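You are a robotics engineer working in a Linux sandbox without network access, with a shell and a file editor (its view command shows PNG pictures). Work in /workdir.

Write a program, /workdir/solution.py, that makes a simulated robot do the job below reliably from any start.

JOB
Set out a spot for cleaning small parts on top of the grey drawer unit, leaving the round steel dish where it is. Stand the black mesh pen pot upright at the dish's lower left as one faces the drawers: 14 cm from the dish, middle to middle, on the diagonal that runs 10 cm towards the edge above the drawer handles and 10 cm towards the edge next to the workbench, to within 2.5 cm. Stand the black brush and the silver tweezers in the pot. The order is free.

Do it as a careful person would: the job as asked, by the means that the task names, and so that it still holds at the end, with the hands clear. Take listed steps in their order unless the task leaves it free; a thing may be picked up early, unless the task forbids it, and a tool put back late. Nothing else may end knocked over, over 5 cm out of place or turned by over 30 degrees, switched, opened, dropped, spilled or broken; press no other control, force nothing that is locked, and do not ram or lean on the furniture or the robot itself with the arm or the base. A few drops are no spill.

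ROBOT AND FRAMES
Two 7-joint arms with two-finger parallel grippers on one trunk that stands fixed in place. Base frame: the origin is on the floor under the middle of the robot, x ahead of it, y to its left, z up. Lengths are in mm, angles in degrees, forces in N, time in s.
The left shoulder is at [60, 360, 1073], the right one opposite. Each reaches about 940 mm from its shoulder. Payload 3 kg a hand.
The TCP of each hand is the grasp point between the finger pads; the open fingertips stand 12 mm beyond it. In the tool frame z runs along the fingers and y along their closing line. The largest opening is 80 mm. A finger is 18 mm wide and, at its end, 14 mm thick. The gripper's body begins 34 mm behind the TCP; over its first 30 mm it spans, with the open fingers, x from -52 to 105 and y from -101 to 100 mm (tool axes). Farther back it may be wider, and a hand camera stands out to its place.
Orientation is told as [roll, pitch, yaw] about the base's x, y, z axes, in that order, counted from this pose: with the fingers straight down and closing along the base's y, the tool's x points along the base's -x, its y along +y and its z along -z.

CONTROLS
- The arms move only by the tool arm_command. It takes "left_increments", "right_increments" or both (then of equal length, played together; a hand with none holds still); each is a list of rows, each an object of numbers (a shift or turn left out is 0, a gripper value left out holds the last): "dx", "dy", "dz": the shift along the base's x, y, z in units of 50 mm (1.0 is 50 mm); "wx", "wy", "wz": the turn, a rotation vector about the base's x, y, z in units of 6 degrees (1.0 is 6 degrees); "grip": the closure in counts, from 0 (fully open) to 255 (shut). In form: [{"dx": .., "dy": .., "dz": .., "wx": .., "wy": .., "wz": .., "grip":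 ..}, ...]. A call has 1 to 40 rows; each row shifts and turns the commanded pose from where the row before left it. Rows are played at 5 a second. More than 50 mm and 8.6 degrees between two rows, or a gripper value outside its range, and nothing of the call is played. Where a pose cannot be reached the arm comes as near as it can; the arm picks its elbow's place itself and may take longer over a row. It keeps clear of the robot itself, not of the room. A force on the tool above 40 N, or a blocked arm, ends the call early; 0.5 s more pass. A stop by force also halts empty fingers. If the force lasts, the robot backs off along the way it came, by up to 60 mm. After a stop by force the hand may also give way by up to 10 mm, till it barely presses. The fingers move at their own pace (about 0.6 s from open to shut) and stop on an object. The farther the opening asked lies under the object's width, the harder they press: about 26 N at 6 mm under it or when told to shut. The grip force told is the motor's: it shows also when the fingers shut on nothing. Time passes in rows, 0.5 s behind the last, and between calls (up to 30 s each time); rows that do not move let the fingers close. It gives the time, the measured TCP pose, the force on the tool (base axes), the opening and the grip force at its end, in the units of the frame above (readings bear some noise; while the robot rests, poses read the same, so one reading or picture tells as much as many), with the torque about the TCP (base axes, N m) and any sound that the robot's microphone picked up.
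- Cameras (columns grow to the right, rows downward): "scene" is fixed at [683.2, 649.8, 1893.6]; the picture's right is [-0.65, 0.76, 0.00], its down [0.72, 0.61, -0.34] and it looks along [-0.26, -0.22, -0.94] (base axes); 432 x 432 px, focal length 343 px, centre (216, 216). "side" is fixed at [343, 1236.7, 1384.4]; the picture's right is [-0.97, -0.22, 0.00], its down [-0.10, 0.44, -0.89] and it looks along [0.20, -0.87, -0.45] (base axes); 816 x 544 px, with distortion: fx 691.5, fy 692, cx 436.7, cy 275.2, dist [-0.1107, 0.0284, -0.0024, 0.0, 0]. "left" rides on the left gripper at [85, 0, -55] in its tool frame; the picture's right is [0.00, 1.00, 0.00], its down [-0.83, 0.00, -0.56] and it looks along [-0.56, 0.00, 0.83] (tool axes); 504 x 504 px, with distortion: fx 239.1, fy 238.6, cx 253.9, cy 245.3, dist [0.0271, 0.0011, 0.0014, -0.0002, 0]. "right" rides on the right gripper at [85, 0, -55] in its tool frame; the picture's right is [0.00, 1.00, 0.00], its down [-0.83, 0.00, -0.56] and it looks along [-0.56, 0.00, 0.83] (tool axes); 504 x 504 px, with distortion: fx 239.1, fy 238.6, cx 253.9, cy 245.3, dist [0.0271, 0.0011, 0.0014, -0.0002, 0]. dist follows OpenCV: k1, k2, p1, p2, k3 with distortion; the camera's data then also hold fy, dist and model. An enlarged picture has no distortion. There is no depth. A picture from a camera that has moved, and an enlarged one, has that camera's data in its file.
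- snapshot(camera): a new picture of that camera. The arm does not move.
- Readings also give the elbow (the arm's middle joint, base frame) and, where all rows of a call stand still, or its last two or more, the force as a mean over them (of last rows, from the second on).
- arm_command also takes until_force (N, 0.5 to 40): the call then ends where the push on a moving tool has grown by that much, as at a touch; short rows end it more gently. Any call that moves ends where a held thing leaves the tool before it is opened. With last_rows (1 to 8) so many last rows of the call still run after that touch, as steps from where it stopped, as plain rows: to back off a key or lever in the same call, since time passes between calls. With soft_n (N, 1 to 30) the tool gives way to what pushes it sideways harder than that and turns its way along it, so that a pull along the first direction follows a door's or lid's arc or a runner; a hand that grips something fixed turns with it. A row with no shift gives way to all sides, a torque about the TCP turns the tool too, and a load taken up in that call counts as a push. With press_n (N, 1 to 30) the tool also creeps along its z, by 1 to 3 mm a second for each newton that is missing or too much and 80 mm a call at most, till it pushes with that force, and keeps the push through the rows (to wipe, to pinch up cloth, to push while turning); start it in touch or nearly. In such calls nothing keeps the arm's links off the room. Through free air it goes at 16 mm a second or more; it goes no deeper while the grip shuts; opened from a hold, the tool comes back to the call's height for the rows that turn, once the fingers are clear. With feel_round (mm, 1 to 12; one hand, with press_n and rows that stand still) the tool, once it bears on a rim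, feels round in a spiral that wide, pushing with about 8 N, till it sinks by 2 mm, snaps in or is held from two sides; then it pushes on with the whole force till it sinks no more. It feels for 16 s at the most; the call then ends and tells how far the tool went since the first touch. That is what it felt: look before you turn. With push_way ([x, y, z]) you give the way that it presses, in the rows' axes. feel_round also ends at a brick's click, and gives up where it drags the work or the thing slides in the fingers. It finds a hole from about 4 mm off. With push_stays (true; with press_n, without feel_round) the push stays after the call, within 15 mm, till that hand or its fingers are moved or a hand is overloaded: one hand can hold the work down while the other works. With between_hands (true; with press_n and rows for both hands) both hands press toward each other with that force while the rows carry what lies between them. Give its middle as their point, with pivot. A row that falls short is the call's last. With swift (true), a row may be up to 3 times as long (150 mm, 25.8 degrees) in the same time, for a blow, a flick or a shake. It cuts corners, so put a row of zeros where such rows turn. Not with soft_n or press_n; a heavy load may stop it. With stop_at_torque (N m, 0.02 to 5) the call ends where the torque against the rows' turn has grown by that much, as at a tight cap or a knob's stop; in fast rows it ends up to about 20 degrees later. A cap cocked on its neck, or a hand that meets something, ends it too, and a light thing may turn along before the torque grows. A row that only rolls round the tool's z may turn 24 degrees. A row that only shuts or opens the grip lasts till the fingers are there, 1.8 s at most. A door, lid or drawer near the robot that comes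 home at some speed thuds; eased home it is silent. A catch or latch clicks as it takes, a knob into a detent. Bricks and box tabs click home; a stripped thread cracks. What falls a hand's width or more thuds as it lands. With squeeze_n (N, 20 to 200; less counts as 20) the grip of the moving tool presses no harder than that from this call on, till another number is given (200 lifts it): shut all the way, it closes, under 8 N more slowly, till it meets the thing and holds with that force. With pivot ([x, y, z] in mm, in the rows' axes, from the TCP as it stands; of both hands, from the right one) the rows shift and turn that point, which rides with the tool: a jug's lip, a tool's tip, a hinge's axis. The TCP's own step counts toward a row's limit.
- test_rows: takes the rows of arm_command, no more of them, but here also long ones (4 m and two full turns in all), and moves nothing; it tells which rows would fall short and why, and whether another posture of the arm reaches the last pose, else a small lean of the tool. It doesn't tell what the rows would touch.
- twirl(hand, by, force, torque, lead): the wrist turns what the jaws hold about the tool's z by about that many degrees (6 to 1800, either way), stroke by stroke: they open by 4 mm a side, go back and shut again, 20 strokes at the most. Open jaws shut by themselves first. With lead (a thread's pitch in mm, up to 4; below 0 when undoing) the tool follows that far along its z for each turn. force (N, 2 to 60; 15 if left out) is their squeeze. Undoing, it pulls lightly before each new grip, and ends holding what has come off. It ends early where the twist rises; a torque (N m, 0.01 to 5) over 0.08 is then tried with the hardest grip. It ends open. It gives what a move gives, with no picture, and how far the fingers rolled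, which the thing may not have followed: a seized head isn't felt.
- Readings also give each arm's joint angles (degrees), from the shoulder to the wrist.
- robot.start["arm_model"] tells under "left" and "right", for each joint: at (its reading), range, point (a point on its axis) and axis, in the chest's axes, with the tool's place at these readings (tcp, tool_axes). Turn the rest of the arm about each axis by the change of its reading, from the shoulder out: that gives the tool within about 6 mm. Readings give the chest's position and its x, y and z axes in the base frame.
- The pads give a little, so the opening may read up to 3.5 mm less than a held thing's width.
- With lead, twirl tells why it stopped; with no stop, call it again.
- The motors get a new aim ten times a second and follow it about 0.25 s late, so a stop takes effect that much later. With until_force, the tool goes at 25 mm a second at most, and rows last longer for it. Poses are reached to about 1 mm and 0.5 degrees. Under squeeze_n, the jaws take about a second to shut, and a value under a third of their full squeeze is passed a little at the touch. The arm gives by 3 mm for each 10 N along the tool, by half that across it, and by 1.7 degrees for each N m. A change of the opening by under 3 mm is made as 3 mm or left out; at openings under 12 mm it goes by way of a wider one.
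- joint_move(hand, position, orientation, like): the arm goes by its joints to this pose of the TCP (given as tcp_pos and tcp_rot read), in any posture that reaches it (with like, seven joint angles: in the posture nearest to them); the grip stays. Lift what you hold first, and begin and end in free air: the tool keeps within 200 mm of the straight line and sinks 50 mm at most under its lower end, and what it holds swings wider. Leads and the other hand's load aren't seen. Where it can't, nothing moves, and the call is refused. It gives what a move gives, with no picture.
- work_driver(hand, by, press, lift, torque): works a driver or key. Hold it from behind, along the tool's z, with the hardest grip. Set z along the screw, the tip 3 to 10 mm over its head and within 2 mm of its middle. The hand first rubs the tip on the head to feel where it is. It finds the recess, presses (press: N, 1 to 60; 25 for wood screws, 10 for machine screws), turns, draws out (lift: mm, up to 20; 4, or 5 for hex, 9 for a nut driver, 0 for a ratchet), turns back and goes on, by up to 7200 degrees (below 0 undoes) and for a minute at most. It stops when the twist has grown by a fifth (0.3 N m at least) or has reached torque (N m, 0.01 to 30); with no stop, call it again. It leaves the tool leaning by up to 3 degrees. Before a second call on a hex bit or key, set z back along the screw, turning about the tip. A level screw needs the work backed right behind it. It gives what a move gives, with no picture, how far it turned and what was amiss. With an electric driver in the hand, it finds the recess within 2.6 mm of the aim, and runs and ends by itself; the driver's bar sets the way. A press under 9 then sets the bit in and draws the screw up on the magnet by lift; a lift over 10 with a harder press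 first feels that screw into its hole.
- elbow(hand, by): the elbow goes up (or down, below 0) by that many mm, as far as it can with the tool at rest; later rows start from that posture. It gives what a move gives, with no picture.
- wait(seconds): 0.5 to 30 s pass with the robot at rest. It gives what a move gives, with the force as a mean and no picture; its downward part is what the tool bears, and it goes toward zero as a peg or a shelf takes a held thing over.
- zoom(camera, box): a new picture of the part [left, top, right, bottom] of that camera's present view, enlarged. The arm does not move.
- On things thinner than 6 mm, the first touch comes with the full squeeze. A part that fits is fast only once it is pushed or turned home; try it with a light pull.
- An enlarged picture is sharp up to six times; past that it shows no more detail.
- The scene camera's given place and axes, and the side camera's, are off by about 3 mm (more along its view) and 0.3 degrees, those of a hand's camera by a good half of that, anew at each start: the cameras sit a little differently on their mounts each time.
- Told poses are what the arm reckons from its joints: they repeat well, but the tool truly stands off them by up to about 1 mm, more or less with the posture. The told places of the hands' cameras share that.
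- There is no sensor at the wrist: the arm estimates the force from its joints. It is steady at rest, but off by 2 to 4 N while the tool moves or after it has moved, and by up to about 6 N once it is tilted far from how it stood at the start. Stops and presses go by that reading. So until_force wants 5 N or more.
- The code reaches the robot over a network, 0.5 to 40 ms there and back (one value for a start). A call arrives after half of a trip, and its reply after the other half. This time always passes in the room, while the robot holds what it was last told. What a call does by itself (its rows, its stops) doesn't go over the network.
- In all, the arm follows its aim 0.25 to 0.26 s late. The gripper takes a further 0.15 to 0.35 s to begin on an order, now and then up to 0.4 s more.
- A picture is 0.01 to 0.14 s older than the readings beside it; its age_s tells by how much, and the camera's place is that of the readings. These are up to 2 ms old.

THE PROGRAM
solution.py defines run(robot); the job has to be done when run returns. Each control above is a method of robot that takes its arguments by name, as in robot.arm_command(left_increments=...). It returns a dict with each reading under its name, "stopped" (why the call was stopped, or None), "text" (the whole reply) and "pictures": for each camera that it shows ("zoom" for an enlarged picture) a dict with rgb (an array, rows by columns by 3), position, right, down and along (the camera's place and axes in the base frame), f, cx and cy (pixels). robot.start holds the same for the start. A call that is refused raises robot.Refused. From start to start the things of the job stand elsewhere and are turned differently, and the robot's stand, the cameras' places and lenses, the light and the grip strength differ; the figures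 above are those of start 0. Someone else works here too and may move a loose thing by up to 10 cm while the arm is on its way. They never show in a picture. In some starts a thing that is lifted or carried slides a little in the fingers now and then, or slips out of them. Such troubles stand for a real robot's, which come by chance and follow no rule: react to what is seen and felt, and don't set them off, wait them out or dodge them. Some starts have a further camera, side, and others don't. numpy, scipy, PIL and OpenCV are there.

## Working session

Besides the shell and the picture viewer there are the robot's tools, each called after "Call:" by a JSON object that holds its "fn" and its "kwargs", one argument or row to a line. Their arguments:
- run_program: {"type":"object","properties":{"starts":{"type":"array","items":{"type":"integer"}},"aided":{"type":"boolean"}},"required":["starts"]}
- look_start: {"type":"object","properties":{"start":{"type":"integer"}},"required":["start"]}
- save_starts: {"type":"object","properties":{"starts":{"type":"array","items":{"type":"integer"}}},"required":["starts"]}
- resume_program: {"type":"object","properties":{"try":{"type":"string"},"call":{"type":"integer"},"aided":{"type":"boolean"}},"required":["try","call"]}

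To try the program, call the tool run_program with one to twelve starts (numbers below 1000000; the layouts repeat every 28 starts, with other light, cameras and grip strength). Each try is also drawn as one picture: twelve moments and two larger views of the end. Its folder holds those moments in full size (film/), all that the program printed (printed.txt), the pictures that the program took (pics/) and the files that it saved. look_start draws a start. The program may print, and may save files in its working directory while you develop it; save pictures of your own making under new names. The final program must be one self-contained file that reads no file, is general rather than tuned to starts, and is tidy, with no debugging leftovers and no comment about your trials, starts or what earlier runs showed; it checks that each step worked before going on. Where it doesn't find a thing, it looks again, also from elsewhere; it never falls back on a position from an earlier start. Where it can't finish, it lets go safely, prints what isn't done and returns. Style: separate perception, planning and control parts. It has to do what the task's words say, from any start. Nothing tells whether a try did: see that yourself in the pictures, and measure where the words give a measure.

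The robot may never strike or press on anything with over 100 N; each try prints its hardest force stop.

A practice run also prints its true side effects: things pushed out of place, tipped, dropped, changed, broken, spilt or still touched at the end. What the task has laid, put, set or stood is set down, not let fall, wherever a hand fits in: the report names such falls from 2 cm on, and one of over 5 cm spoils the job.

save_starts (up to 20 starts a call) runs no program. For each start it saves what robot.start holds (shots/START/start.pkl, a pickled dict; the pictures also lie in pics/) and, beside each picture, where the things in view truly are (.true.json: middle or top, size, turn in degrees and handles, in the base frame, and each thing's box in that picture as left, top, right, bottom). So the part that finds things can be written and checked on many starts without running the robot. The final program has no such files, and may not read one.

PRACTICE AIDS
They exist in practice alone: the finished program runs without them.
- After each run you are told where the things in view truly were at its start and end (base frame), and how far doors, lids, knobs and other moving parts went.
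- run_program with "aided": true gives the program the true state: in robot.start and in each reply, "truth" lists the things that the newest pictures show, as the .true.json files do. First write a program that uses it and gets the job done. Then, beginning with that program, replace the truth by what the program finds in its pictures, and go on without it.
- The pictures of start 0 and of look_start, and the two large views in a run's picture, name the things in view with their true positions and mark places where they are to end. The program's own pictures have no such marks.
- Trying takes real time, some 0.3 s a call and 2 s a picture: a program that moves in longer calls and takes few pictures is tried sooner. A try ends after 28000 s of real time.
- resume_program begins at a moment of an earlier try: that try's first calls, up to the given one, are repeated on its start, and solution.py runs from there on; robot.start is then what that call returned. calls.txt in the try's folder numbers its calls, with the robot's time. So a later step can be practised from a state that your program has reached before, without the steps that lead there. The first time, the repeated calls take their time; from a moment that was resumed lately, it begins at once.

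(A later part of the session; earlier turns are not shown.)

```bash
cd /workdir && ls && cat build.sh && wc -l src/*.py && cat src/resume.py
```

```text
build.sh
cache.pkl
cache.py
cover.py
data.py
dbg9.py
dl.sh
e20.py
e21.py
e22.py
e23.py
e24.py
e25.py
e26.py
e27.py
e28.py
ed.py
ev.py
fake.py
gates.pkl
lg.sh
log.txt
mm.py
mont.py
mouths.pkl
offs.py
old
pics
recs.py
rp.py
runs
sb.py
scores.py
scores2.py
sh.py
sh2.py
shots
sol.py
solution.py
src
src_v12
src_v14
src_v20
src_v25
src_v29
stands.out
stands.py
start0
summ.py
t1.py
t10.py
t11.py
t12.py
t13.py
t2.py
t20.py
t21.py
t22.py
t23.py
t3.py
t4.py
t47.py
t5.py
t50.py
t51.py
t52.py
t53.py
t54.py
t55.py
t56.py
t57.py
t58.py
t59.py
t6.py
t60.py
t61.py
t62.py
t63.py
t64.py
t65.py
t66.py
t67.py
t68.py
t69.py
t7.py
t70.py
t71.py
t8.py
t9.py
tang.py
topfit.py
unused.py
view
wallchk.py
#!/bin/bash
cd /workdir
python - "$1" <<'PY'
import sys
parts=[open(f'src/{n}.py').read().rstrip('\n')+'\n' for n in ('0_head','1_see','2_plan','3_control')]
s='\n\n'.join(parts)
if sys.argv[1]=='dev': s+=open('src/dev.py').read()
open('solution.py','w').write(s)
open('sol.py','w').write('\n\n'.join(parts))
PY
   346 src/0_head.py
   495 src/1_see.py
   556 src/2_plan.py
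   460 src/3_control.py
   246 src/3_control_dbg.py
    71 src/dev.py
    17 src/drop_test.py
    13 src/miscal.py
    12 src/res62.py
     6 src/resume.py
    42 src/truth_eyes.py
  2264 total

_R=run
def run(robot):
    robot.start=dict(robot.start); robot.start['pictures']=dict(robot.start.get('pictures') or {})
    for c in ('scene','left','right'): robot.start['pictures'][c]=robot.snapshot(camera=c)['pictures'][c]
    _R(robot)
```

```bash
cd /workdir && cat src/0_head.py src/3_control.py
```

```text
"""Stand the pen pot beside the steel dish, then stand the tweezers and the brush in it.

Perception finds the unit's top and the things on it by matching their shapes in pictures.
Planning rates whole hand paths for reach and clearance. Control plays the chosen paths,
checks each step and repeats what did not work. Lengths are in mm, angles in degrees.
"""
from collections import Counter
from copy import copy
from dataclasses import dataclass, field, replace
from functools import cache, partial
from itertools import product

import cv2
import numpy as np
from scipy import ndimage, optimize
from scipy.spatial.transform import Rotation

# ------------------------------------------------------------------------------------------
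# The things and the job
# ------------------------------------------------------------------------------------------

TOP_Z = 800.0
TOP_HALF = np.array([300.0, 260.0])         # half depth and half width of the unit's top
BACK_GAP, SIDE_GAP = 12.0, 760.0            # at least this much lies between the top and the walls
BENCH_GEAR_Z = TOP_Z + 200.0                # equipment on the workbench reaches this high
DISH_FLOOR_RADIUS, POT_WALL_RADIUS = 54.0, 38.0
DISH_FLOOR_Z, POT_FLOOR_Z, POT_BAND_Z = TOP_Z + 15.0, TOP_Z + 7.0, TOP_Z + 12.0
LYING_Z, PROPPED_Z = TOP_Z + 3.0, TOP_Z + 25.0    # a stick's middle on the top, and on the dish
GOAL_OFFSET = np.array([100.0, 100.0])      # from the dish: towards the handles, towards the bench
GOAL_TOLERANCE = 25.0
UP = np.array([0.0, 0.0, 1.0])


@dataclass(frozen=True)
class Round:
    """A round thing that stands on the top."""
    name: str
    radius: float
    rim_z: float


@dataclass(frozen=True)
class Kind:
    """A long thin thing that is to stand in the pot."""
    name: str
    length: float
    width: float
    height: float
    grip_at: float                          # from the end that goes up
    release: float                          # the opening that lets go of that end


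DISH = Round("dish", 64.0, TOP_Z + 30.0)
POT = Round("pot", 40.0, TOP_Z + 98.0)
TWEEZERS = Kind("tweezers", 120.0, 10.0, 6.0, 16.0, 14.0)
BRUSH = Kind("brush", 126.0, 13.0, 19.0, 16.0, 20.0)
KINDS = (TWEEZERS, BRUSH)


@dataclass
class Stick:
    """The tweezers or the brush, from the end that goes up (joint, bristles) to the other."""
    kind: Kind
    head: np.ndarray
    foot: np.ndarray

    @classmethod
    def lying(cls, kind, centre, heading, z=LYING_Z):
        middle, half = at_height(centre, z), direction(heading) * kind.length / 2
        return cls(kind, middle - half, middle + half)

    @property
    def centre(self):
        return (self.head + self.foot)[:2] / 2

    @property
    def axis(self):
        return (self.foot - self.head) / np.linalg.norm(self.foot - self.head)

    @property
    def heading(self):
        return bearing(self.axis)

    @property
    def propped(self):
        """Whether it lies in or across the dish, at a slant that is not known."""
        return self.head[2] > (LYING_Z + PROPPED_Z) / 2

    def points(self, count=9, beyond=0.0):
        return np.linspace(self.head - beyond * self.axis, self.foot + beyond * self.axis, count)

    def offset_from(self, point):
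        """The level way from a point to the nearest part of the stick."""
        points = self.points(61)
        return at_height(points[distance(points, point).argmin()] - at_height(point, 0), 0)

    def pointing_like(self, other):
        return self if self.axis @ other.axis >= 0 else Stick(self.kind, self.foot, self.head)

    def __add__(self, shift):
        return Stick(self.kind, self.head + at_height(shift, 0), self.foot + at_height(shift, 0))


@dataclass
class Top:
    """The unit's top. Its own coordinates run towards the handles and towards the bench."""
    centre: np.ndarray
    heading: float

    @property
    def axes(self):
        return direction(np.array([self.heading, self.heading - 90]))[:, :2]

    def local(self, points):
        return (np.asarray(points)[..., :2] - self.centre) @ self.axes.T

    def base(self, local):
        return self.centre + np.asarray(local) @ self.axes

    def inset(self, points):
        """How far the points lie inside the top's edge."""
        return (TOP_HALF - np.abs(self.local(points))).min(axis=-1)


@dataclass
class World:
    """What is known of the things at present."""
    top: Top
    gear: object                                # distance from the equipment on the bench
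    places: dict = field(default_factory=dict)  # Round -> its middle, Kind -> Stick on the top
    potted: dict = field(default_factory=dict)  # Kind -> Stick, relative to the pot's axis
    margin: float = 0.0                         # further room to be left to walls and gear

    @property
    def dish(self):
        return self.places.get(DISH)

    @property
    def pot(self):
        return self.places.get(POT)

    @property
    def goal(self):
        return self.dish + GOAL_OFFSET @ self.top.axes

    @property
    def lying(self):
        return [self.places[kind] for kind in KINDS if kind in self.places]

    @property
    def standing(self):
        return [stick + self.pot for stick in self.potted.values()]

    def outlines(self, but):
        """Sets of points whose hulls cover the things in a picture, one thing left out."""
        parts = []
        for thing, place in self.places.items():
            if thing is but:
                continue
            if thing in KINDS:
                ends = product((place.head, place.foot), (TOP_Z, TOP_Z + thing.height))
                parts.append(np.vstack([ring(end, 12.0, z) for end, z in ends]))
            else:
                heights = (TOP_Z, thing.rim_z)
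                parts.append(np.vstack([ring(place, thing.radius + 3, z) for z in heights]))
        return parts


def middle_of(place):
    return place.centre if isinstance(place, Stick) else place


def direction(heading):
    angle = np.radians(heading)
    return np.stack([np.cos(angle), np.sin(angle), np.zeros_like(angle)], axis=-1)


def bearing(vector):
    return float(np.degrees(np.arctan2(vector[1], vector[0])))


def wrap(angle):
    return (angle + 180.0) % 360.0 - 180.0


def at_height(points, z):
    flat = np.asarray(points, float)[..., :2]
    return np.concatenate([flat, np.full(flat.shape[:-1] + (1,), float(z))], axis=-1)


def ring(centre, radius, z, count=36):
    return at_height(centre, z) + radius * direction(np.arange(count) * 360 / count)


def distance(a, b):
    return np.linalg.norm(np.asarray(a)[..., :2] - np.asarray(b)[..., :2], axis=-1)


def segment_distance(points, start, end):
    span = end - start
    share = np.clip((points - start) @ span / max(span @ span, 1e-9), 0, 1)
    return np.linalg.norm(points - start - share[..., None] * span, axis=-1)


# ------------------------------------------------------------------------------------------
# The robot's geometry. A pose is [x, y, z, yaw, tilt, pitch]: pitch is about the closing
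# line (above 0 lifts the hand camera), tilt is about the level line across it.
# ------------------------------------------------------------------------------------------

SIDES = ("left", "right")
FINGERS_DOWN = np.diag([-1.0, 1.0, -1.0])
FULL_OPENING = 80.0
FINGERTIPS = np.array([[-9.0, 0.0, 12.0], [9.0, 0.0, 12.0]])      # the corners of their ends
HAND_CAMERA = np.array([85.0, 0.0, -55.0])

# Balls [x, y, z, radius] in the tool frame that cover the hand, its camera and the wrist.
HAND_BALLS = np.array(
    [[x, y, -40, 6] for x in (-15, 15) for y in np.linspace(-95, 95, 9)]
    + [[0, y, -72, 30] for y in (-72, -36, 0, 36, 72)]
    + [[-47, y, z, 5] for y in (-11, 11) for z in (-48, -74)]
    + [[55, 0, -80, 9], [94, 0, -62, 22], [0, -72, -115, 32], [0, 72, -120, 36]]
    + [[0, 0, z, 52] for z in (-140, -200, -260)], float)


def finger_balls(opening):
    return np.array([[x, side * (opening / 2 + out), z, 4]
                     for side in (-1, 1) for x in (-5, 5)
                     for out, z in ((4, 8), (10, 8), (10, -8), (22, -28))], float)


def tool_axes(poses):
    poses = np.asarray(poses, float)
    turn = Rotation.from_euler("ZXY", poses[..., 3:].reshape(-1, 3), degrees=True)
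    return (turn.as_matrix() @ FINGERS_DOWN).reshape(poses.shape[:-1] + (3, 3))


def to_base(poses, points):
    """Points that ride with the tool, in the base frame, for each of the poses."""
    poses = np.asarray(poses, float)
    return poses[..., None, :3] + points @ np.swapaxes(tool_axes(poses), -1, -2)


def to_tool(pose, points):
    return (points - pose[:3]) @ tool_axes(pose)


def make_pose(position, yaw, pitch=0.0, tilt=0.0):
    return np.array([*position, yaw, tilt, pitch], float)


def shifted(poses, by):
    moved = np.array(poses, float)
    moved[..., :3] += by
    return moved


class Chain:
    """Kinematics of one arm, for many postures at once."""

    def __init__(self, model, chest, chest_axes):
        axes = np.array(chest_axes, float)
        self.rest = np.array(model["at"], float)
        self.limits = np.array(model["range"], float)
        self.points = np.array(model["point"]) @ axes + chest
        self.axes = np.array(model["axis"]) @ axes
        self.axes /= np.linalg.norm(self.axes, axis=1, keepdims=True)
        self.tcp = np.array(model["tcp"]) @ axes + chest
        self.tool = (np.array(model["tool_axes"]) @ axes).T
        self.skews = np.array([np.cross(np.eye(3), axis) for axis in self.axes])
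        self.shoulder = self.points[0]
        self.mirror = np.sign(self.axes[0, 2])      # the arms are mirror images of each other

    def forward(self, joints):
        """The TCP, the tool's axes, and each joint's point and axis."""
        angles = np.radians(joints - self.rest)[..., None, None]
        turns = np.eye(3) + np.sin(angles) * self.skews \
            + (1 - np.cos(angles)) * (self.skews @ self.skews)
        links = np.diff(np.vstack([self.points, self.tcp]), axis=0)
        frame, point = np.eye(3), np.tile(self.shoulder, (len(joints), 1))
        points, axes = [], []
        for i in range(7):
            frame = frame @ turns[:, i]
            points.append(point)
            axes.append(frame @ self.axes[i])
            point = point + frame @ links[i]
        return point, frame @ self.tool, np.stack(points, 1), np.stack(axes, 1)

    def follow(self, joints, position, axes, rounds=3):
        """The least change of the joints that gives these tool poses, and what is missed."""
        lever = 200.0
        for _ in range(rounds):
            tcp, tool, points, spin = self.forward(joints)
            twist = np.cross(tool, axes, axis=1).sum(axis=2) / 2
            error = np.hstack([position - tcp, lever * twist])
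            jacobian = np.concatenate([np.cross(spin, tcp[:, None] - points), lever * spin], 2)
            normal = np.swapaxes(jacobian, 1, 2) @ jacobian + 25.0 * np.eye(6)
            step = jacobian @ np.linalg.solve(normal, error[..., None])
            joints = joints + np.clip(np.degrees(step[..., 0]), -20, 20)
        return joints, np.linalg.norm(error, axis=1), self.link_centres(points, spin)

    def link_centres(self, points, axes):
        """Centres of the balls (LINK_RADII) that cover the arm from the wrist to the shoulder."""
        shoulder, elbow, wrist = points[:, 0], points[:, 3], points[:, 4]
        back = axes[:, 4] * np.sign(((elbow - wrist) * axes[:, 4]).sum(axis=1, keepdims=True))
        forearm = [wrist + along * back + self.mirror * aside * axes[:, 5] for along, aside in
                   ((0, 0), (0, 84), (70, 86), (140, 72), (210, 35), (290, 0), (370, 0))]
        upper = [elbow + 55 * axes[:, 3], elbow - 55 * axes[:, 3], (2 * elbow + shoulder) / 3,
                 (elbow + 2 * shoulder) / 3, shoulder, shoulder - 150 * UP, shoulder - 280 * UP]
        return np.stack(forearm + upper, axis=1)


LINK_RADII = np.array([58, 55, 48, 48, 58, 62, 65, 68, 68, 80, 80, 110, 80, 100], float)
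MOVING_LINKS = 9            # the balls of the forearm and the elbow come first


@dataclass
class ArmState:
    chain: Chain
    pose: np.ndarray
    joints: np.ndarray
    opening: float

    def balls(self):
        """Balls [x, y, z, radius] in the base frame that roughly cover the whole arm."""
        links = self.chain.link_centres(*self.chain.forward(self.joints[None])[2:])[0]
        fingers = [[0, side * (self.opening / 2 + 10), -12, 28] for side in (-1, 1)]
        hand = np.vstack([HAND_BALLS[HAND_BALLS[:, 3] > 20], fingers])
        return np.vstack([np.column_stack([links, LINK_RADII]),
                          np.column_stack([to_base(self.pose, hand[:, :3]), hand[:, 3]])])

    def outlines(self):
        """Sets of points in the base frame whose hulls cover the arm in a picture."""
        links = self.chain.link_centres(*self.chain.forward(self.joints[None])[2:])[0]
        spokes = np.array([p for p in product((-1, 0, 1), repeat=3) if any(p)], float)
        spokes /= np.linalg.norm(spokes, axis=1, keepdims=True)
        balls = links[:, None] + (LINK_RADII + 8)[:, None, None] * spokes
        half = self.opening / 2
        boxes = [((-32, 32), (-105, 105), (-130, -36)), ((-58, 58), (-58, 58), (-270, -100))]
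        for side in (-1, 1):
            boxes += [((-10, 10), (side * half, side * (half + 15)), (-12, 13)),
                      ((-11, 11), (side * (half + 6), side * (half + 34)), (-40, -10))]
        lattices = [product(*(np.linspace(*span, 5) for span in box)) for box in boxes]
        parts = [to_base(self.pose, np.array(list(lattice))) for lattice in lattices]
        return parts + [np.vstack(pair) for pair in zip(balls, balls[1:])]


# ------------------------------------------------------------------------------------------
# Control
# ------------------------------------------------------------------------------------------

FAST, CARRY, SLOW, FEEL = (45.0, 8.0), (25.0, 6.0), (12.0, 3.0), (2.0, 1.0)    # mm, degrees a row
MAX_ROWS = 40
TOUCH_FORCES = (7.0, 11.0, 15.0)
HOLDING = (1.2, 22.0)       # shut fingers with an opening outside this range hold nothing
PLACED = (10.0, 17.0)       # how far from its goal the pot may be left, at first and once filled
MAX_STEPS, MAX_DOUBTS, MAX_BUMPS = 32, 3, 4
SLIPPED = "left the tool"   # in the reason for a stop


class Setback(Exception):
    """A step did not work; the job goes on from a new look at the things."""


class Body:
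    """The robot's arms and cameras, with their latest readings."""

    def __init__(self, robot):
        self.robot = robot
        self.reading = start = robot.start
        self.chains = {side: Chain(start["arm_model"][side], start["chest position"],
                                   start["chest axes"]) for side in SIDES}
        self.trail = []                     # the poses passed since the last grip
        self.bumps = 0                      # how often a hand has met something in free air

    def pose(self, side):
        turn = Rotation.from_euler("xyz", self.reading[side + "_tcp_rot"], degrees=True)
< truncated lines 377-489 >
def grip_counts(opening):
    return int(round(255 * (1 - np.clip(opening / FULL_OPENING, 0, 1))))


class Job:
    """Does whatever step is still missing, looking anew before each one."""

    def __init__(self, robot):
        self.body = Body(robot)
        self.eyes = Eyes(self.body)
        self.world = None
        self.waiting = dict.fromkeys(SIDES, np.inf)     # where each hand was last drawn back to
        self.holding = None                 # the side that has a thing in its fingers
        self.handled = None                 # the stick that last left the top, and how it may stand
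        self.lost = set()
        self.alignments = 0                 # how often lining up the cameras has been tried
        self.placings = 0                   # how often the pot has been set down
        self.failures = 0                   # steps in a row that did not work
        self.doubts = Counter()             # how often in a row each thing seemed to have moved
        self.false_finds = Counter()        # how often nothing was where each thing seemed to be
        self.swings = Counter()             # how often each stick seemed to turn in the fingers
        self.shifts = Counter()             # how often each thing was moved only to make room

    @property
    def planner(self):
        world = replace(self.world, margin=8.0 * self.body.bumps)
        return Planner(world, self.body.arms(), 0.5 * max(self.failures - 1, 0))

    # -- the course of the job ---------------------------------------------------------

    def run(self):
        for remaining in range(MAX_STEPS, -1, -1):
            try:
                if self.world is None and not self.find_room():
                    break
                self.survey()
                step = self.next_step()
                if step is None or not remaining or self.body.bumps >= MAX_BUMPS:
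                    break
                step()
                self.failures = 0
            except (Setback, self.body.robot.Refused) as setback:
                print("Setback:", setback)
                self.failures += 1
                self.let_go()
        for item in self.undone():
            print("Not done:", item)

    def next_step(self):
        world, planner = self.world, self.planner
        if world.pot is None or world.dish is None:
            return None
        if not self.eyes.aligned and self.alignments < 2:
            return self.align_cameras
        tolerance = PLACED[bool(world.potted) or self.placings > 1]
        if distance(world.pot, world.goal) > tolerance:
            for stick in world.lying:
                if self.shifts[stick.kind] < 3 and planner.in_the_way(stick):
                    step = self.shifting(stick.kind)
                    if step:
                        return step
            return partial(self.move_pot, world.goal)
        for stick in world.lying if self.failures < 6 else world.lying[::-1]:
            plan = self.usable(planner.head_pick(stick.kind), 2.5 + 2 * self.shifts[stick.kind])
            if plan:
                return partial(self.stand_in_pot, stick.kind, plan)
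            step = self.shifting(stick.kind)
            if step:
                return step
            if self.shifts[POT] < 2 and planner.in_the_way(stick):
                self.shifts[POT] += 1
                return partial(self.move_pot, planner.spare_spot())
        return None

    def shifting(self, kind):
        """A step that brings a stick to a handier place, or None."""
        if self.shifts[kind] >= 6:
            return None
        places = self.planner.handy_places(kind)
        plan = self.usable(self.planner.any_pick(kind, places))
        if plan:
            return partial(self.lay_handier, kind, plan, places)
        plan = self.usable(self.planner.rake_start(kind))
        return plan and partial(self.rake_free, kind, plan)

    def undone(self):
        world = self.world
        if world is None:
            return ["the drawer unit was not found, so nothing was touched"]
        items = [f"the {thing.name} was not found"
                 for thing in (DISH, POT) if thing not in world.places]
        if not items and distance(world.pot, world.goal) > GOAL_TOLERANCE:
            items.append(f"the pot is {distance(world.pot, world.goal):.0f} mm from its place")
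        return items + [f"the {kind.name} could not be stood in the pot"
                        for kind in KINDS if kind not in world.potted]

    def usable(self, plans, limit=np.inf):
        """The best of the plans that the robot itself finds in reach."""
        for plan in plans[:10]:
            if plan.cost < limit and self.body.reaches(plan.side, plan.waypoints):
                return plan
        return None

    def need(self, plans, purpose):
        plan = self.usable(plans)
        if plan is None:
            raise Setback(f"there is no clear way to {purpose}")
        return plan

    # -- looking -----------------------------------------------------------------------

    def find_room(self):
        """Finds the top, first as the arms stand and then with the arms drawn back."""
        eyes, pictures = self.eyes, self.body.robot.start["pictures"]
        views = [eyes.view(pictures[camera]) for camera in ("scene", *SIDES)]
        self.world = eyes.find_room(views)
        if self.world is None:
            for side in SIDES:
                self.body.travel(side, [shifted(self.body.pose(side), [-80, 0, 60])], CARRY)
        else:
            self.park()
        views = [eyes.snapshot(camera) for camera in ("scene", *SIDES)] + views
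        self.world = eyes.find_room(views) or self.world
        return self.world is not None

    def park(self):
        """Draws both arms back from the top, as far as there is a way."""
        body = self.body
        for side, attempt in product(SIDES, range(4)):
            if np.linalg.norm(body.pose(side)[:3] - self.waiting[side]) > 30:
                if attempt:
                    body.raise_elbow(side)
                plan = self.usable(self.planner.park(side))
                if plan:
                    self.waiting[side] = plan.work[-1, :3]
                plan = plan or self.usable(self.planner.step_back(side))
                if plan:
                    body.travel(side, plan.waypoints, FAST)

    def survey(self):
        """Finds everything anew: from above, and what is not seen there with a hand camera."""
        eyes, world = self.eyes, self.world
        self.park()
        before, eyes.mouth = eyes.mouth, None
        missing = eyes.survey(world, self.wanted([DISH, POT]))
        filled_up = before is not None and eyes.mouth is not None \
            and changed_area(before, eyes.mouth) > STICK_AREA
        sticks = self.wanted(kind for kind in (BRUSH, TWEEZERS)
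                             if kind not in {*world.potted, *self.lost})
        if self.handled and self.handled.kind not in world.places and filled_up:
            sticks[self.handled.kind] = SURE        # it was let go in the pot, where it seems to be
        missing += eyes.survey(world, sticks)
        if self.handled and self.handled.kind in missing and filled_up:
            world.potted[self.handled.kind] = self.handled
            missing.remove(self.handled.kind)
        self.handled = None
        if world.dish is not None:
            missing = [thing for thing in missing
                       if thing not in KINDS or not eyes.search_dish(world, thing)]
        for spot in product((150, -130), (-130, 130)):
            plan = missing and self.usable(self.planner.look(world.top.base(spot)))
            if plan:
                self.body.move(plan.side, plan.route)
                missing = eyes.search(plan.side, world, self.wanted(missing), world.top.base(spot))
                self.park()
        self.lost.update(missing)

    def align_cameras(self):
        """Looks at the pot with a hand camera, which shows the scene camera's error."""
        self.alignments += 1
        plan = self.need(self.planner.look(self.world.pot), "look at the pot")
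        self.body.move(plan.side, plan.route)
        self.check_place(plan.side, POT)

    def wanted(self, things):
        """The score that each thing needs: a higher one once a find of it has proved false."""
        return {thing: min(ENOUGH[thing] + 0.08 * self.false_finds[thing], SURE)
                for thing in things}

    # -- gripping and letting go -------------------------------------------------------

    def approach(self, thing, plan):
        """Closes in on a thing while the hand camera corrects the way; gives the thing's place."""
        body, world, side, grip = self.body, self.world, plan.side, plan.choice
        body.move(side, plan.route, opening=grip.opening)
        self.check_place(side, thing)
        for height in (35.0 if thing is POT or world.places[thing].propped else 22.0, 0.0):
            place = world.places[thing]
            pose = grip.pose(place)
            planner = self.planner
            if np.isinf(planner.hand_cost(pose[None], grip.opening, ignore={thing} - {POT})) \
                    or planner.catches_more(thing, pose, grip.opening):
                raise Setback(f"there is no room for the fingers at the {thing.name}")
            if height:
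                body.move(side, [shifted(pose, UP * height)], CARRY)
            elif body.feel(side, pose) > 2.5:
                raise Setback(f"the fingers met something over the {thing.name}")
            if self.doubts[thing] < MAX_DOUBTS:     # else the closest views seem to mislead
                self.check_place(side, thing)
        self.doubts[thing] = 0
        return place

    def check_place(self, side, thing):
        doubts = self.doubts[thing]
        if not self.eyes.refine(side, self.world, thing, doubts > 0) and doubts < MAX_DOUBTS:
            self.doubts[thing] += 1
            raise Setback(f"the place of the {thing.name} has changed")

    def pick(self, thing, plan):
        """Takes hold of a thing, and gives the balls that cover it in the tool frame."""
        unconfirmed = self.doubts[thing] >= MAX_DOUBTS
        place = self.approach(thing, plan)
        self.body.grip(plan.side, 0)
        self.holding = plan.side
        self.false_finds[thing] += unconfirmed and not self.body.holds(plan.side)
        self.check_hold(thing)
        pose = self.body.pose(plan.side)
        if thing is POT:
            return pot_load(pose, place)
        draw = way_out(place, self.world.dish)
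        if draw.any():
            self.body.move(plan.side, [shifted(pose, draw + UP)], FEEL)
        return stick_load(pose, place)

    def check_hold(self, thing):
        if not self.body.holds(self.holding):
            raise Setback(f"the fingers do not hold the {thing.name}")

    def release(self, opening, rise):
        side, self.holding = self.holding, None
        self.body.grip(side, max(opening, self.body.opening(side) + 8))
        self.body.travel(side, [shifted(self.body.pose(side), rise)], CARRY)

    def let_go(self):
        """After a setback, puts what is still held back where it was taken, and opens the hand."""
        if self.holding is None:
            return
        try:
            if self.body.holds(self.holding):
                self.body.retrace(self.holding)
        except (Setback, self.body.robot.Refused) as setback:
            print("Setback:", setback)
        self.release(STICK_OPENINGS[1], UP * 50)

    # -- the steps ---------------------------------------------------------------------

    def move_pot(self, target):
        body, world = self.body, self.world
        plan = self.need(self.planner.pot_pick(target), "the pot's rim")
        side, from_dish = plan.side, target - world.dish
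        load = self.pick(POT, plan)
        self.eyes.glance(world, DISH)
        target = world.dish + from_dish
        plan = self.need(self.planner.pot_carry(side, load, target), "carry the pot")
        turn = Rotation.from_euler("z", plan.work[-1, 3] - body.pose(side)[3], degrees=True)
        body.move(side, plan.route[:1], SLOW)
        body.move(side, plan.route[1:], CARRY)
        self.check_hold(POT)
        body.feel(side, shifted(plan.work[-1], -2 * UP), 5.0)      # sooner if it has slid down
        self.placings += 1
        world.places[POT] = target
        world.potted = {kind: Stick(kind, turn.apply(stick.head), turn.apply(stick.foot))
                        for kind, stick in world.potted.items()}
        self.release(RIM_OPENING - 6, UP * 70)

    def stand_in_pot(self, kind, plan):
        body, world, side = self.body, self.world, plan.side
        load = self.pick(kind, plan)
        plan = self.need(self.planner.insertions(side, kind, load), "the pot's mouth")
        self.handled = settled(kind, plan.work[-1], load, world.pot)
        body.rise(side, 25, SLOW)
        body.move(side, plan.route, CARRY)
        self.check_hold(kind)
        if self.swings[kind] < MAX_DOUBTS and not self.eyes.sees_foot(side, kind, load):
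            self.swings[kind] += 1
            raise Setback(f"the {kind.name} has turned in the fingers")
        body.move(side, plan.work[1:2], CARRY)
        pot = self.eyes.rim_below(side, world)
        if pot is None:
            raise Setback("the place of the pot has changed")
        gate, end = shifted(plan.work[1:], at_height(pot - world.pot, 0))
        world.places[POT] = pot
        body.move(side, [gate], SLOW)
        short = body.feel(side, end, 8.0, (5.0, 1.0))
        self.check_hold(kind)
        if short > 18:
            raise Setback(f"the {kind.name} met something in the pot")
        del world.places[kind]
        self.release(kind.release, UP * 20 - 50 * tool_axes(end)[:, 2])

    def lay_handier(self, kind, plan, places):
        body, side = self.body, plan.side
        load = self.pick(kind, plan)
        plans = self.planner.lay_down(side, kind, load, places)
        plan = self.need(plans, f"lay the {kind.name} down")
        body.rise(side, 25, SLOW)
        body.move(side, np.vstack([plan.route, shifted(plan.work[-1], UP * 12)]), CARRY)
        self.check_hold(kind)
        body.feel(side, plan.work[-1])
        self.shifts[kind] += 1
        self.world.places[kind] = Stick(kind, *to_base(plan.work[-1], load[[0, -1], :3]))
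        self.release(STICK_OPENINGS[1], UP * 60)

    def rake_free(self, kind, plan):
        body, side = self.body, plan.side
        self.approach(kind, plan)
        plan = self.need(self.planner.rake(side, kind, plan.choice), f"draw the {kind.name} free")
        self.shifts[kind] += 1
        self.world.places[kind] = plan.choice
        body.feel(side, plan.work[-1], pace=(5.0, 1.0))
        back = (plan.route[0] - plan.work[-1])[:3]
        body.move(side, [shifted(body.pose(side), 15 * back / np.linalg.norm(back) + UP * rise)
                         for rise in (5, 60)], SLOW)


def run(robot):
    Job(robot).run()
```

```bash
cd /workdir && sed -n 28,145p src/3_control.py; cat src/dev.py; head -c 600 src/drop_test.py
```

```text
    def pose(self, side):
        turn = Rotation.from_euler("xyz", self.reading[side + "_tcp_rot"], degrees=True)
        return np.array([*self.reading[side + "_tcp_pos"], *turn.as_euler("ZXY", degrees=True)])

    def opening(self, side):
        return float(self.reading[side + "_opening"])

    def arms(self):
        return {side: ArmState(self.chains[side], self.pose(side),
                               np.array(self.reading[side + "_joint angles"], float),
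                               self.opening(side)) for side in SIDES}

    def path(self, side, waypoints, pace):
        """The poses from the present one through the waypoints, a row apart."""
        start, waypoints = self.pose(side), np.array(waypoints, float)
        waypoints[:, 3] -= 360 * np.round((waypoints[0, 3] - start[3]) / 360)
        corners = np.vstack([start, waypoints])
        distinct = np.abs(np.diff(corners, axis=0)).max(axis=1) > 0.05
        distinct[-1] = True
        return np.vstack([start, subdivide(corners[np.append(True, distinct)], *pace)])

    @staticmethod
    def rows(poses):
        axes = tool_axes(poses)
        turns = Rotation.from_matrix(axes[1:] @ np.swapaxes(axes[:-1], 1, 2))
        steps = np.hstack([np.diff(poses[:, :3], axis=0) / 50, turns.as_rotvec(degrees=True) / 6])
        return [dict(zip(("dx", "dy", "dz", "wx", "wy", "wz"), map(float, step))) for step in steps]

    def reaches(self, side, waypoints):
        rows = self.rows(self.path(side, waypoints, (110.0, 25.0)))
        try:
            reply = self.robot.test_rows(**{side + "_increments": rows})
        except self.robot.Refused:
            return False
        return "every row is in reach" in reply["text"]

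    def play(self, side, rows, **options):
        """Plays rows and tells why they were stopped, if they were."""
        for first in range(0, len(rows), MAX_ROWS):
            self.reading = self.robot.arm_command(
                **{side + "_increments": rows[first:first + MAX_ROWS]}, **options)
            if self.reading["stopped"]:
                return self.reading["stopped"]
        return None

    def travel(self, side, waypoints, pace, opening=None, **options):
        """Goes through the waypoints, and tells why it was stopped and how far short it is.

        From a bump it draws back a little, along the way that it came.
        """
        poses = self.path(side, waypoints, pace)
        rows = self.rows(poses)
        if opening is not None:
            rows[0]["grip"] = grip_counts(opening)
        stopped = self.play(side, rows, **options)
        offsets = poses - self.pose(side)
        offsets[:, 3] = wrap(offsets[:, 3])
        passed = np.linalg.norm(offsets, axis=1).argmin()
        if stopped and not options and SLIPPED not in stopped:
            self.bumps += 1
            way_back = poses[:max(passed, 1)][::-1][:3]
            self.play(side, self.rows(self.path(side, way_back, CARRY)))
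            passed = max(passed - 3, 0)
        self.trail += list(poses[1:passed + 1])
        return stopped, float(np.linalg.norm(offsets[-1, :3]))

    def move(self, side, waypoints, pace=FAST, opening=None):
        """Moves through free air; it is a setback if the hand does not arrive."""
        stopped, short = self.travel(side, waypoints, pace, opening)
        if stopped or short > 8:
            raise Setback(f"the {side} hand did not arrive ({stopped or 'it fell short'})")

    def rise(self, side, by, pace=CARRY):
        self.move(side, [shifted(self.pose(side), UP * by)], pace)

    def raise_elbow(self, side):
        """Brings an elbow that has swung out to the side back over the arm."""
        self.reading = self.robot.elbow(hand=side, by=150)

    def feel(self, side, target, slack=2.5, pace=FEEL):
        """Moves gently to the target or to a touch, and tells how far short it stopped.

        Friction in the joints can pass for a light touch, so an early one is tried more firmly.
        """
        for force in TOUCH_FORCES:
            stopped, short = self.travel(side, [target], pace, until_force=force)
            if not stopped or SLIPPED in stopped or short < slack:
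                break
        return short

    def grip(self, side, opening):
        """Opens or shuts the fingers, a little higher if their tips catch on the top."""
        if self.play(side, [{"grip": grip_counts(opening)}]):
            self.play(side, [{"dz": 1.5 / 50}, {}, {"grip": grip_counts(opening)}])
        self.trail = [self.pose(side)]

    def holds(self, side):
        return HOLDING[0] < self.opening(side) < HOLDING[1]

    def retrace(self, side):
        """Goes back along the way that the hand has come since its last grip."""
        way = np.array(self.trail[::-1])
        way[:, 3] = np.unwrap(way[:, 3], period=360)
        end = way[-1].copy()
        way[:, 2] = np.maximum(way[:, 2], end[2] + 10)
        self.move(side, way, CARRY)
        self.feel(side, end)

    def snapshot(self, camera):
        return self.robot.snapshot(camera=camera)["pictures"][camera]

    def zoom(self, camera, box):
        return self.robot.zoom(camera=camera, box=[int(edge) for edge in box])["pictures"]["zoom"]


def grip_counts(opening):
    return int(round(255 * (1 - np.clip(opening / FULL_OPENING, 0, 1))))


_LOG=open('log.txt','w')
_print=print
def print(*a):
    _print(*a,file=_LOG,flush=True)
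    if str(a[0])[:1] not in ' ': _print(*a)
import pickle as _pk, time as _tm, traceback as _tb
_RECS=[]
def _rec(body,cam,zoom,pic):
    _RECS.append(dict(cam=cam,zoom=zoom,pic=pic,reading={k:v for k,v in body.reading.items() if k not in('pictures','text','truth','arm_model')}))
    print(f'  pic#{len(_RECS)-1} {cam}{" zoom" if zoom else ""}')
    return pic
_sn,_zo=Body.snapshot,Body.zoom
Body.snapshot=lambda s,c:_rec(s,c,False,_sn(s,c))
Body.zoom=lambda s,c,b:_rec(s,c,True,_zo(s,c,b))
def _fmt(p):
    if p is None: return 'None'
    if isinstance(p,Stick): return f'c={np.round(p.centre,1).tolist()} h={p.heading:.1f}'
    if isinstance(p,Top): return f'c={np.round(p.centre,1).tolist()} h={p.heading:.1f}'
    return str(np.round(p,1).tolist())
def _wrap(name,label):
    f=globals()[name]
    def g(*a,**k):
        r=f(*a,**k); print(f'   {label(*a,**k)} {_fmt(r.place)} s={r.score:.2f}'); return r
    globals()[name]=g
_wrap('find_stick',lambda v,k,t,n,r:f'{k.name} near {np.round(n).tolist()} r{r:.0f}:')
_wrap('find_round',lambda v,c,t,n,r,*x,**y:f'{c.__name__[:-9]} near {np.round(n).tolist()} r{r:.0f}:')
_wrap('find_top',lambda v:'top:')
_es=edge_strength
def edge_strength(*a):
    r=_es(*a); print('   edges',round(float(r),3)); return r
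_ca=changed_area
def changed_area(a,b):
    r=_ca(a,b); print('   mouth change',r); return r
_play=Body.play
def _p(self,side,rows,**o):
    s=_play(self,side,rows,**o); r=self.reading
    print(f" t={r['time']:.1f} {side[0]} n={len(rows)} {'UF' if o else ''} pose={np.round(self.pose(side),1).tolist()} q={np.round(r[side+'_joint angles']).astype(int).tolist()} F={r[side+'_ft_force']} open={r[side+'_opening']}", ('STOP '+s.split(';')[0].replace('the force on the tool changed by as much as was asked','TOUCH')) if s else '', [l for l in r['text'].split('\n') if 'sound' in l or 'short' in l] or '')
    return s
Body.play=_p
_STATES=[]
def _plain(p): return (p.head.copy(),p.foot.copy()) if isinstance(p,Stick) else np.array(p)
def _state(job):
    w=job.world
    _STATES.append(dict(top=(w.top.centre,w.top.heading),places={k.name:_plain(v) for k,v in w.places.items()},potted={k.name:_plain(v) for k,v in w.potted.items()},reading={k:v for k,v in job.body.reading.items() if k not in('pictures','text','truth','arm_model')},offset=job.eyes.offset,load=getattr(job,'_load',None)))
    return len(_STATES)-1
_pi=Job.pick
def _pick(self,*a):
    self._load=_pi(self,*a); return self._load
Job.pick=_pick
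_us=Job.usable
def _u(self,plans,limit=np.inf):
    p=_us(self,plans,limit); print(f' plans S{_state(self)}',len(plans),[(q.side[0],round(float(q.cost),2)) for q in plans[:4]],'->',None if p is None else ([i for i,q in enumerate(plans) if q is p],p.choice),'cpu',round(_tm.process_time(),1)); return p
Job.usable=_u
def _step(name):
    f=getattr(Job,name)
    def g(self,*a):
        print(' STEP',name,[getattr(x,'name',None) or (np.round(x).tolist() if isinstance(x,np.ndarray) else '') for x in a]); return f(self,*a)
    setattr(Job,name,g)
for _n in ('move_pot','stand_in_pot','lay_handier','rake_free','survey','align_cameras'): _step(_n)
_run=run
def run(robot):
    try: _run(robot)
    except Exception:
        print('CRASH',_tb.format_exc()[-900:])
    finally:
        for r in _RECS:
            r['pic']=dict(r['pic']); r['pic']['rgb']=cv2.imencode('.png',r['pic']['rgb'])[1]
        _pk.dump(dict(start={k:v for k,v in robot.start.items() if k!='pictures'},recs=_RECS,states=_STATES),open('recs.pkl','wb'))
_wrap('find_on_dish',lambda *a:f'{a[2].name} on dish:')

_N=Counter(); _sp=Job.stand_in_pot; _rng=np.random.default_rng(SEED)
MAX_STEPS=24
def _drop(self,kind,plan):
    if _N[kind]>=DROPS: return _sp(self,kind,plan)
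    _N[kind]+=1; self.shifts[kind]=0; b,side=self.body,plan.side
    load=self.pick(kind,plan); b.rise(side,130)
    p=b.pose(side); mid=load[:,:3].mean(0); at=self.world.dish+_rng.uniform(-25,25,2)
    e=holding_pose(mid,at_height(at,TOP_Z+55),p[3],p[5]-_rng.uniform(0,20))
    print('DROP',kind.name,(at-self.world.dish).round())
    b.travel(side,[[*e[:2],p[2]+20,*e[3:]],e],CARRY); self.release(36,UP*80)
Job.stand_in_pot=_drop
_R=run
```

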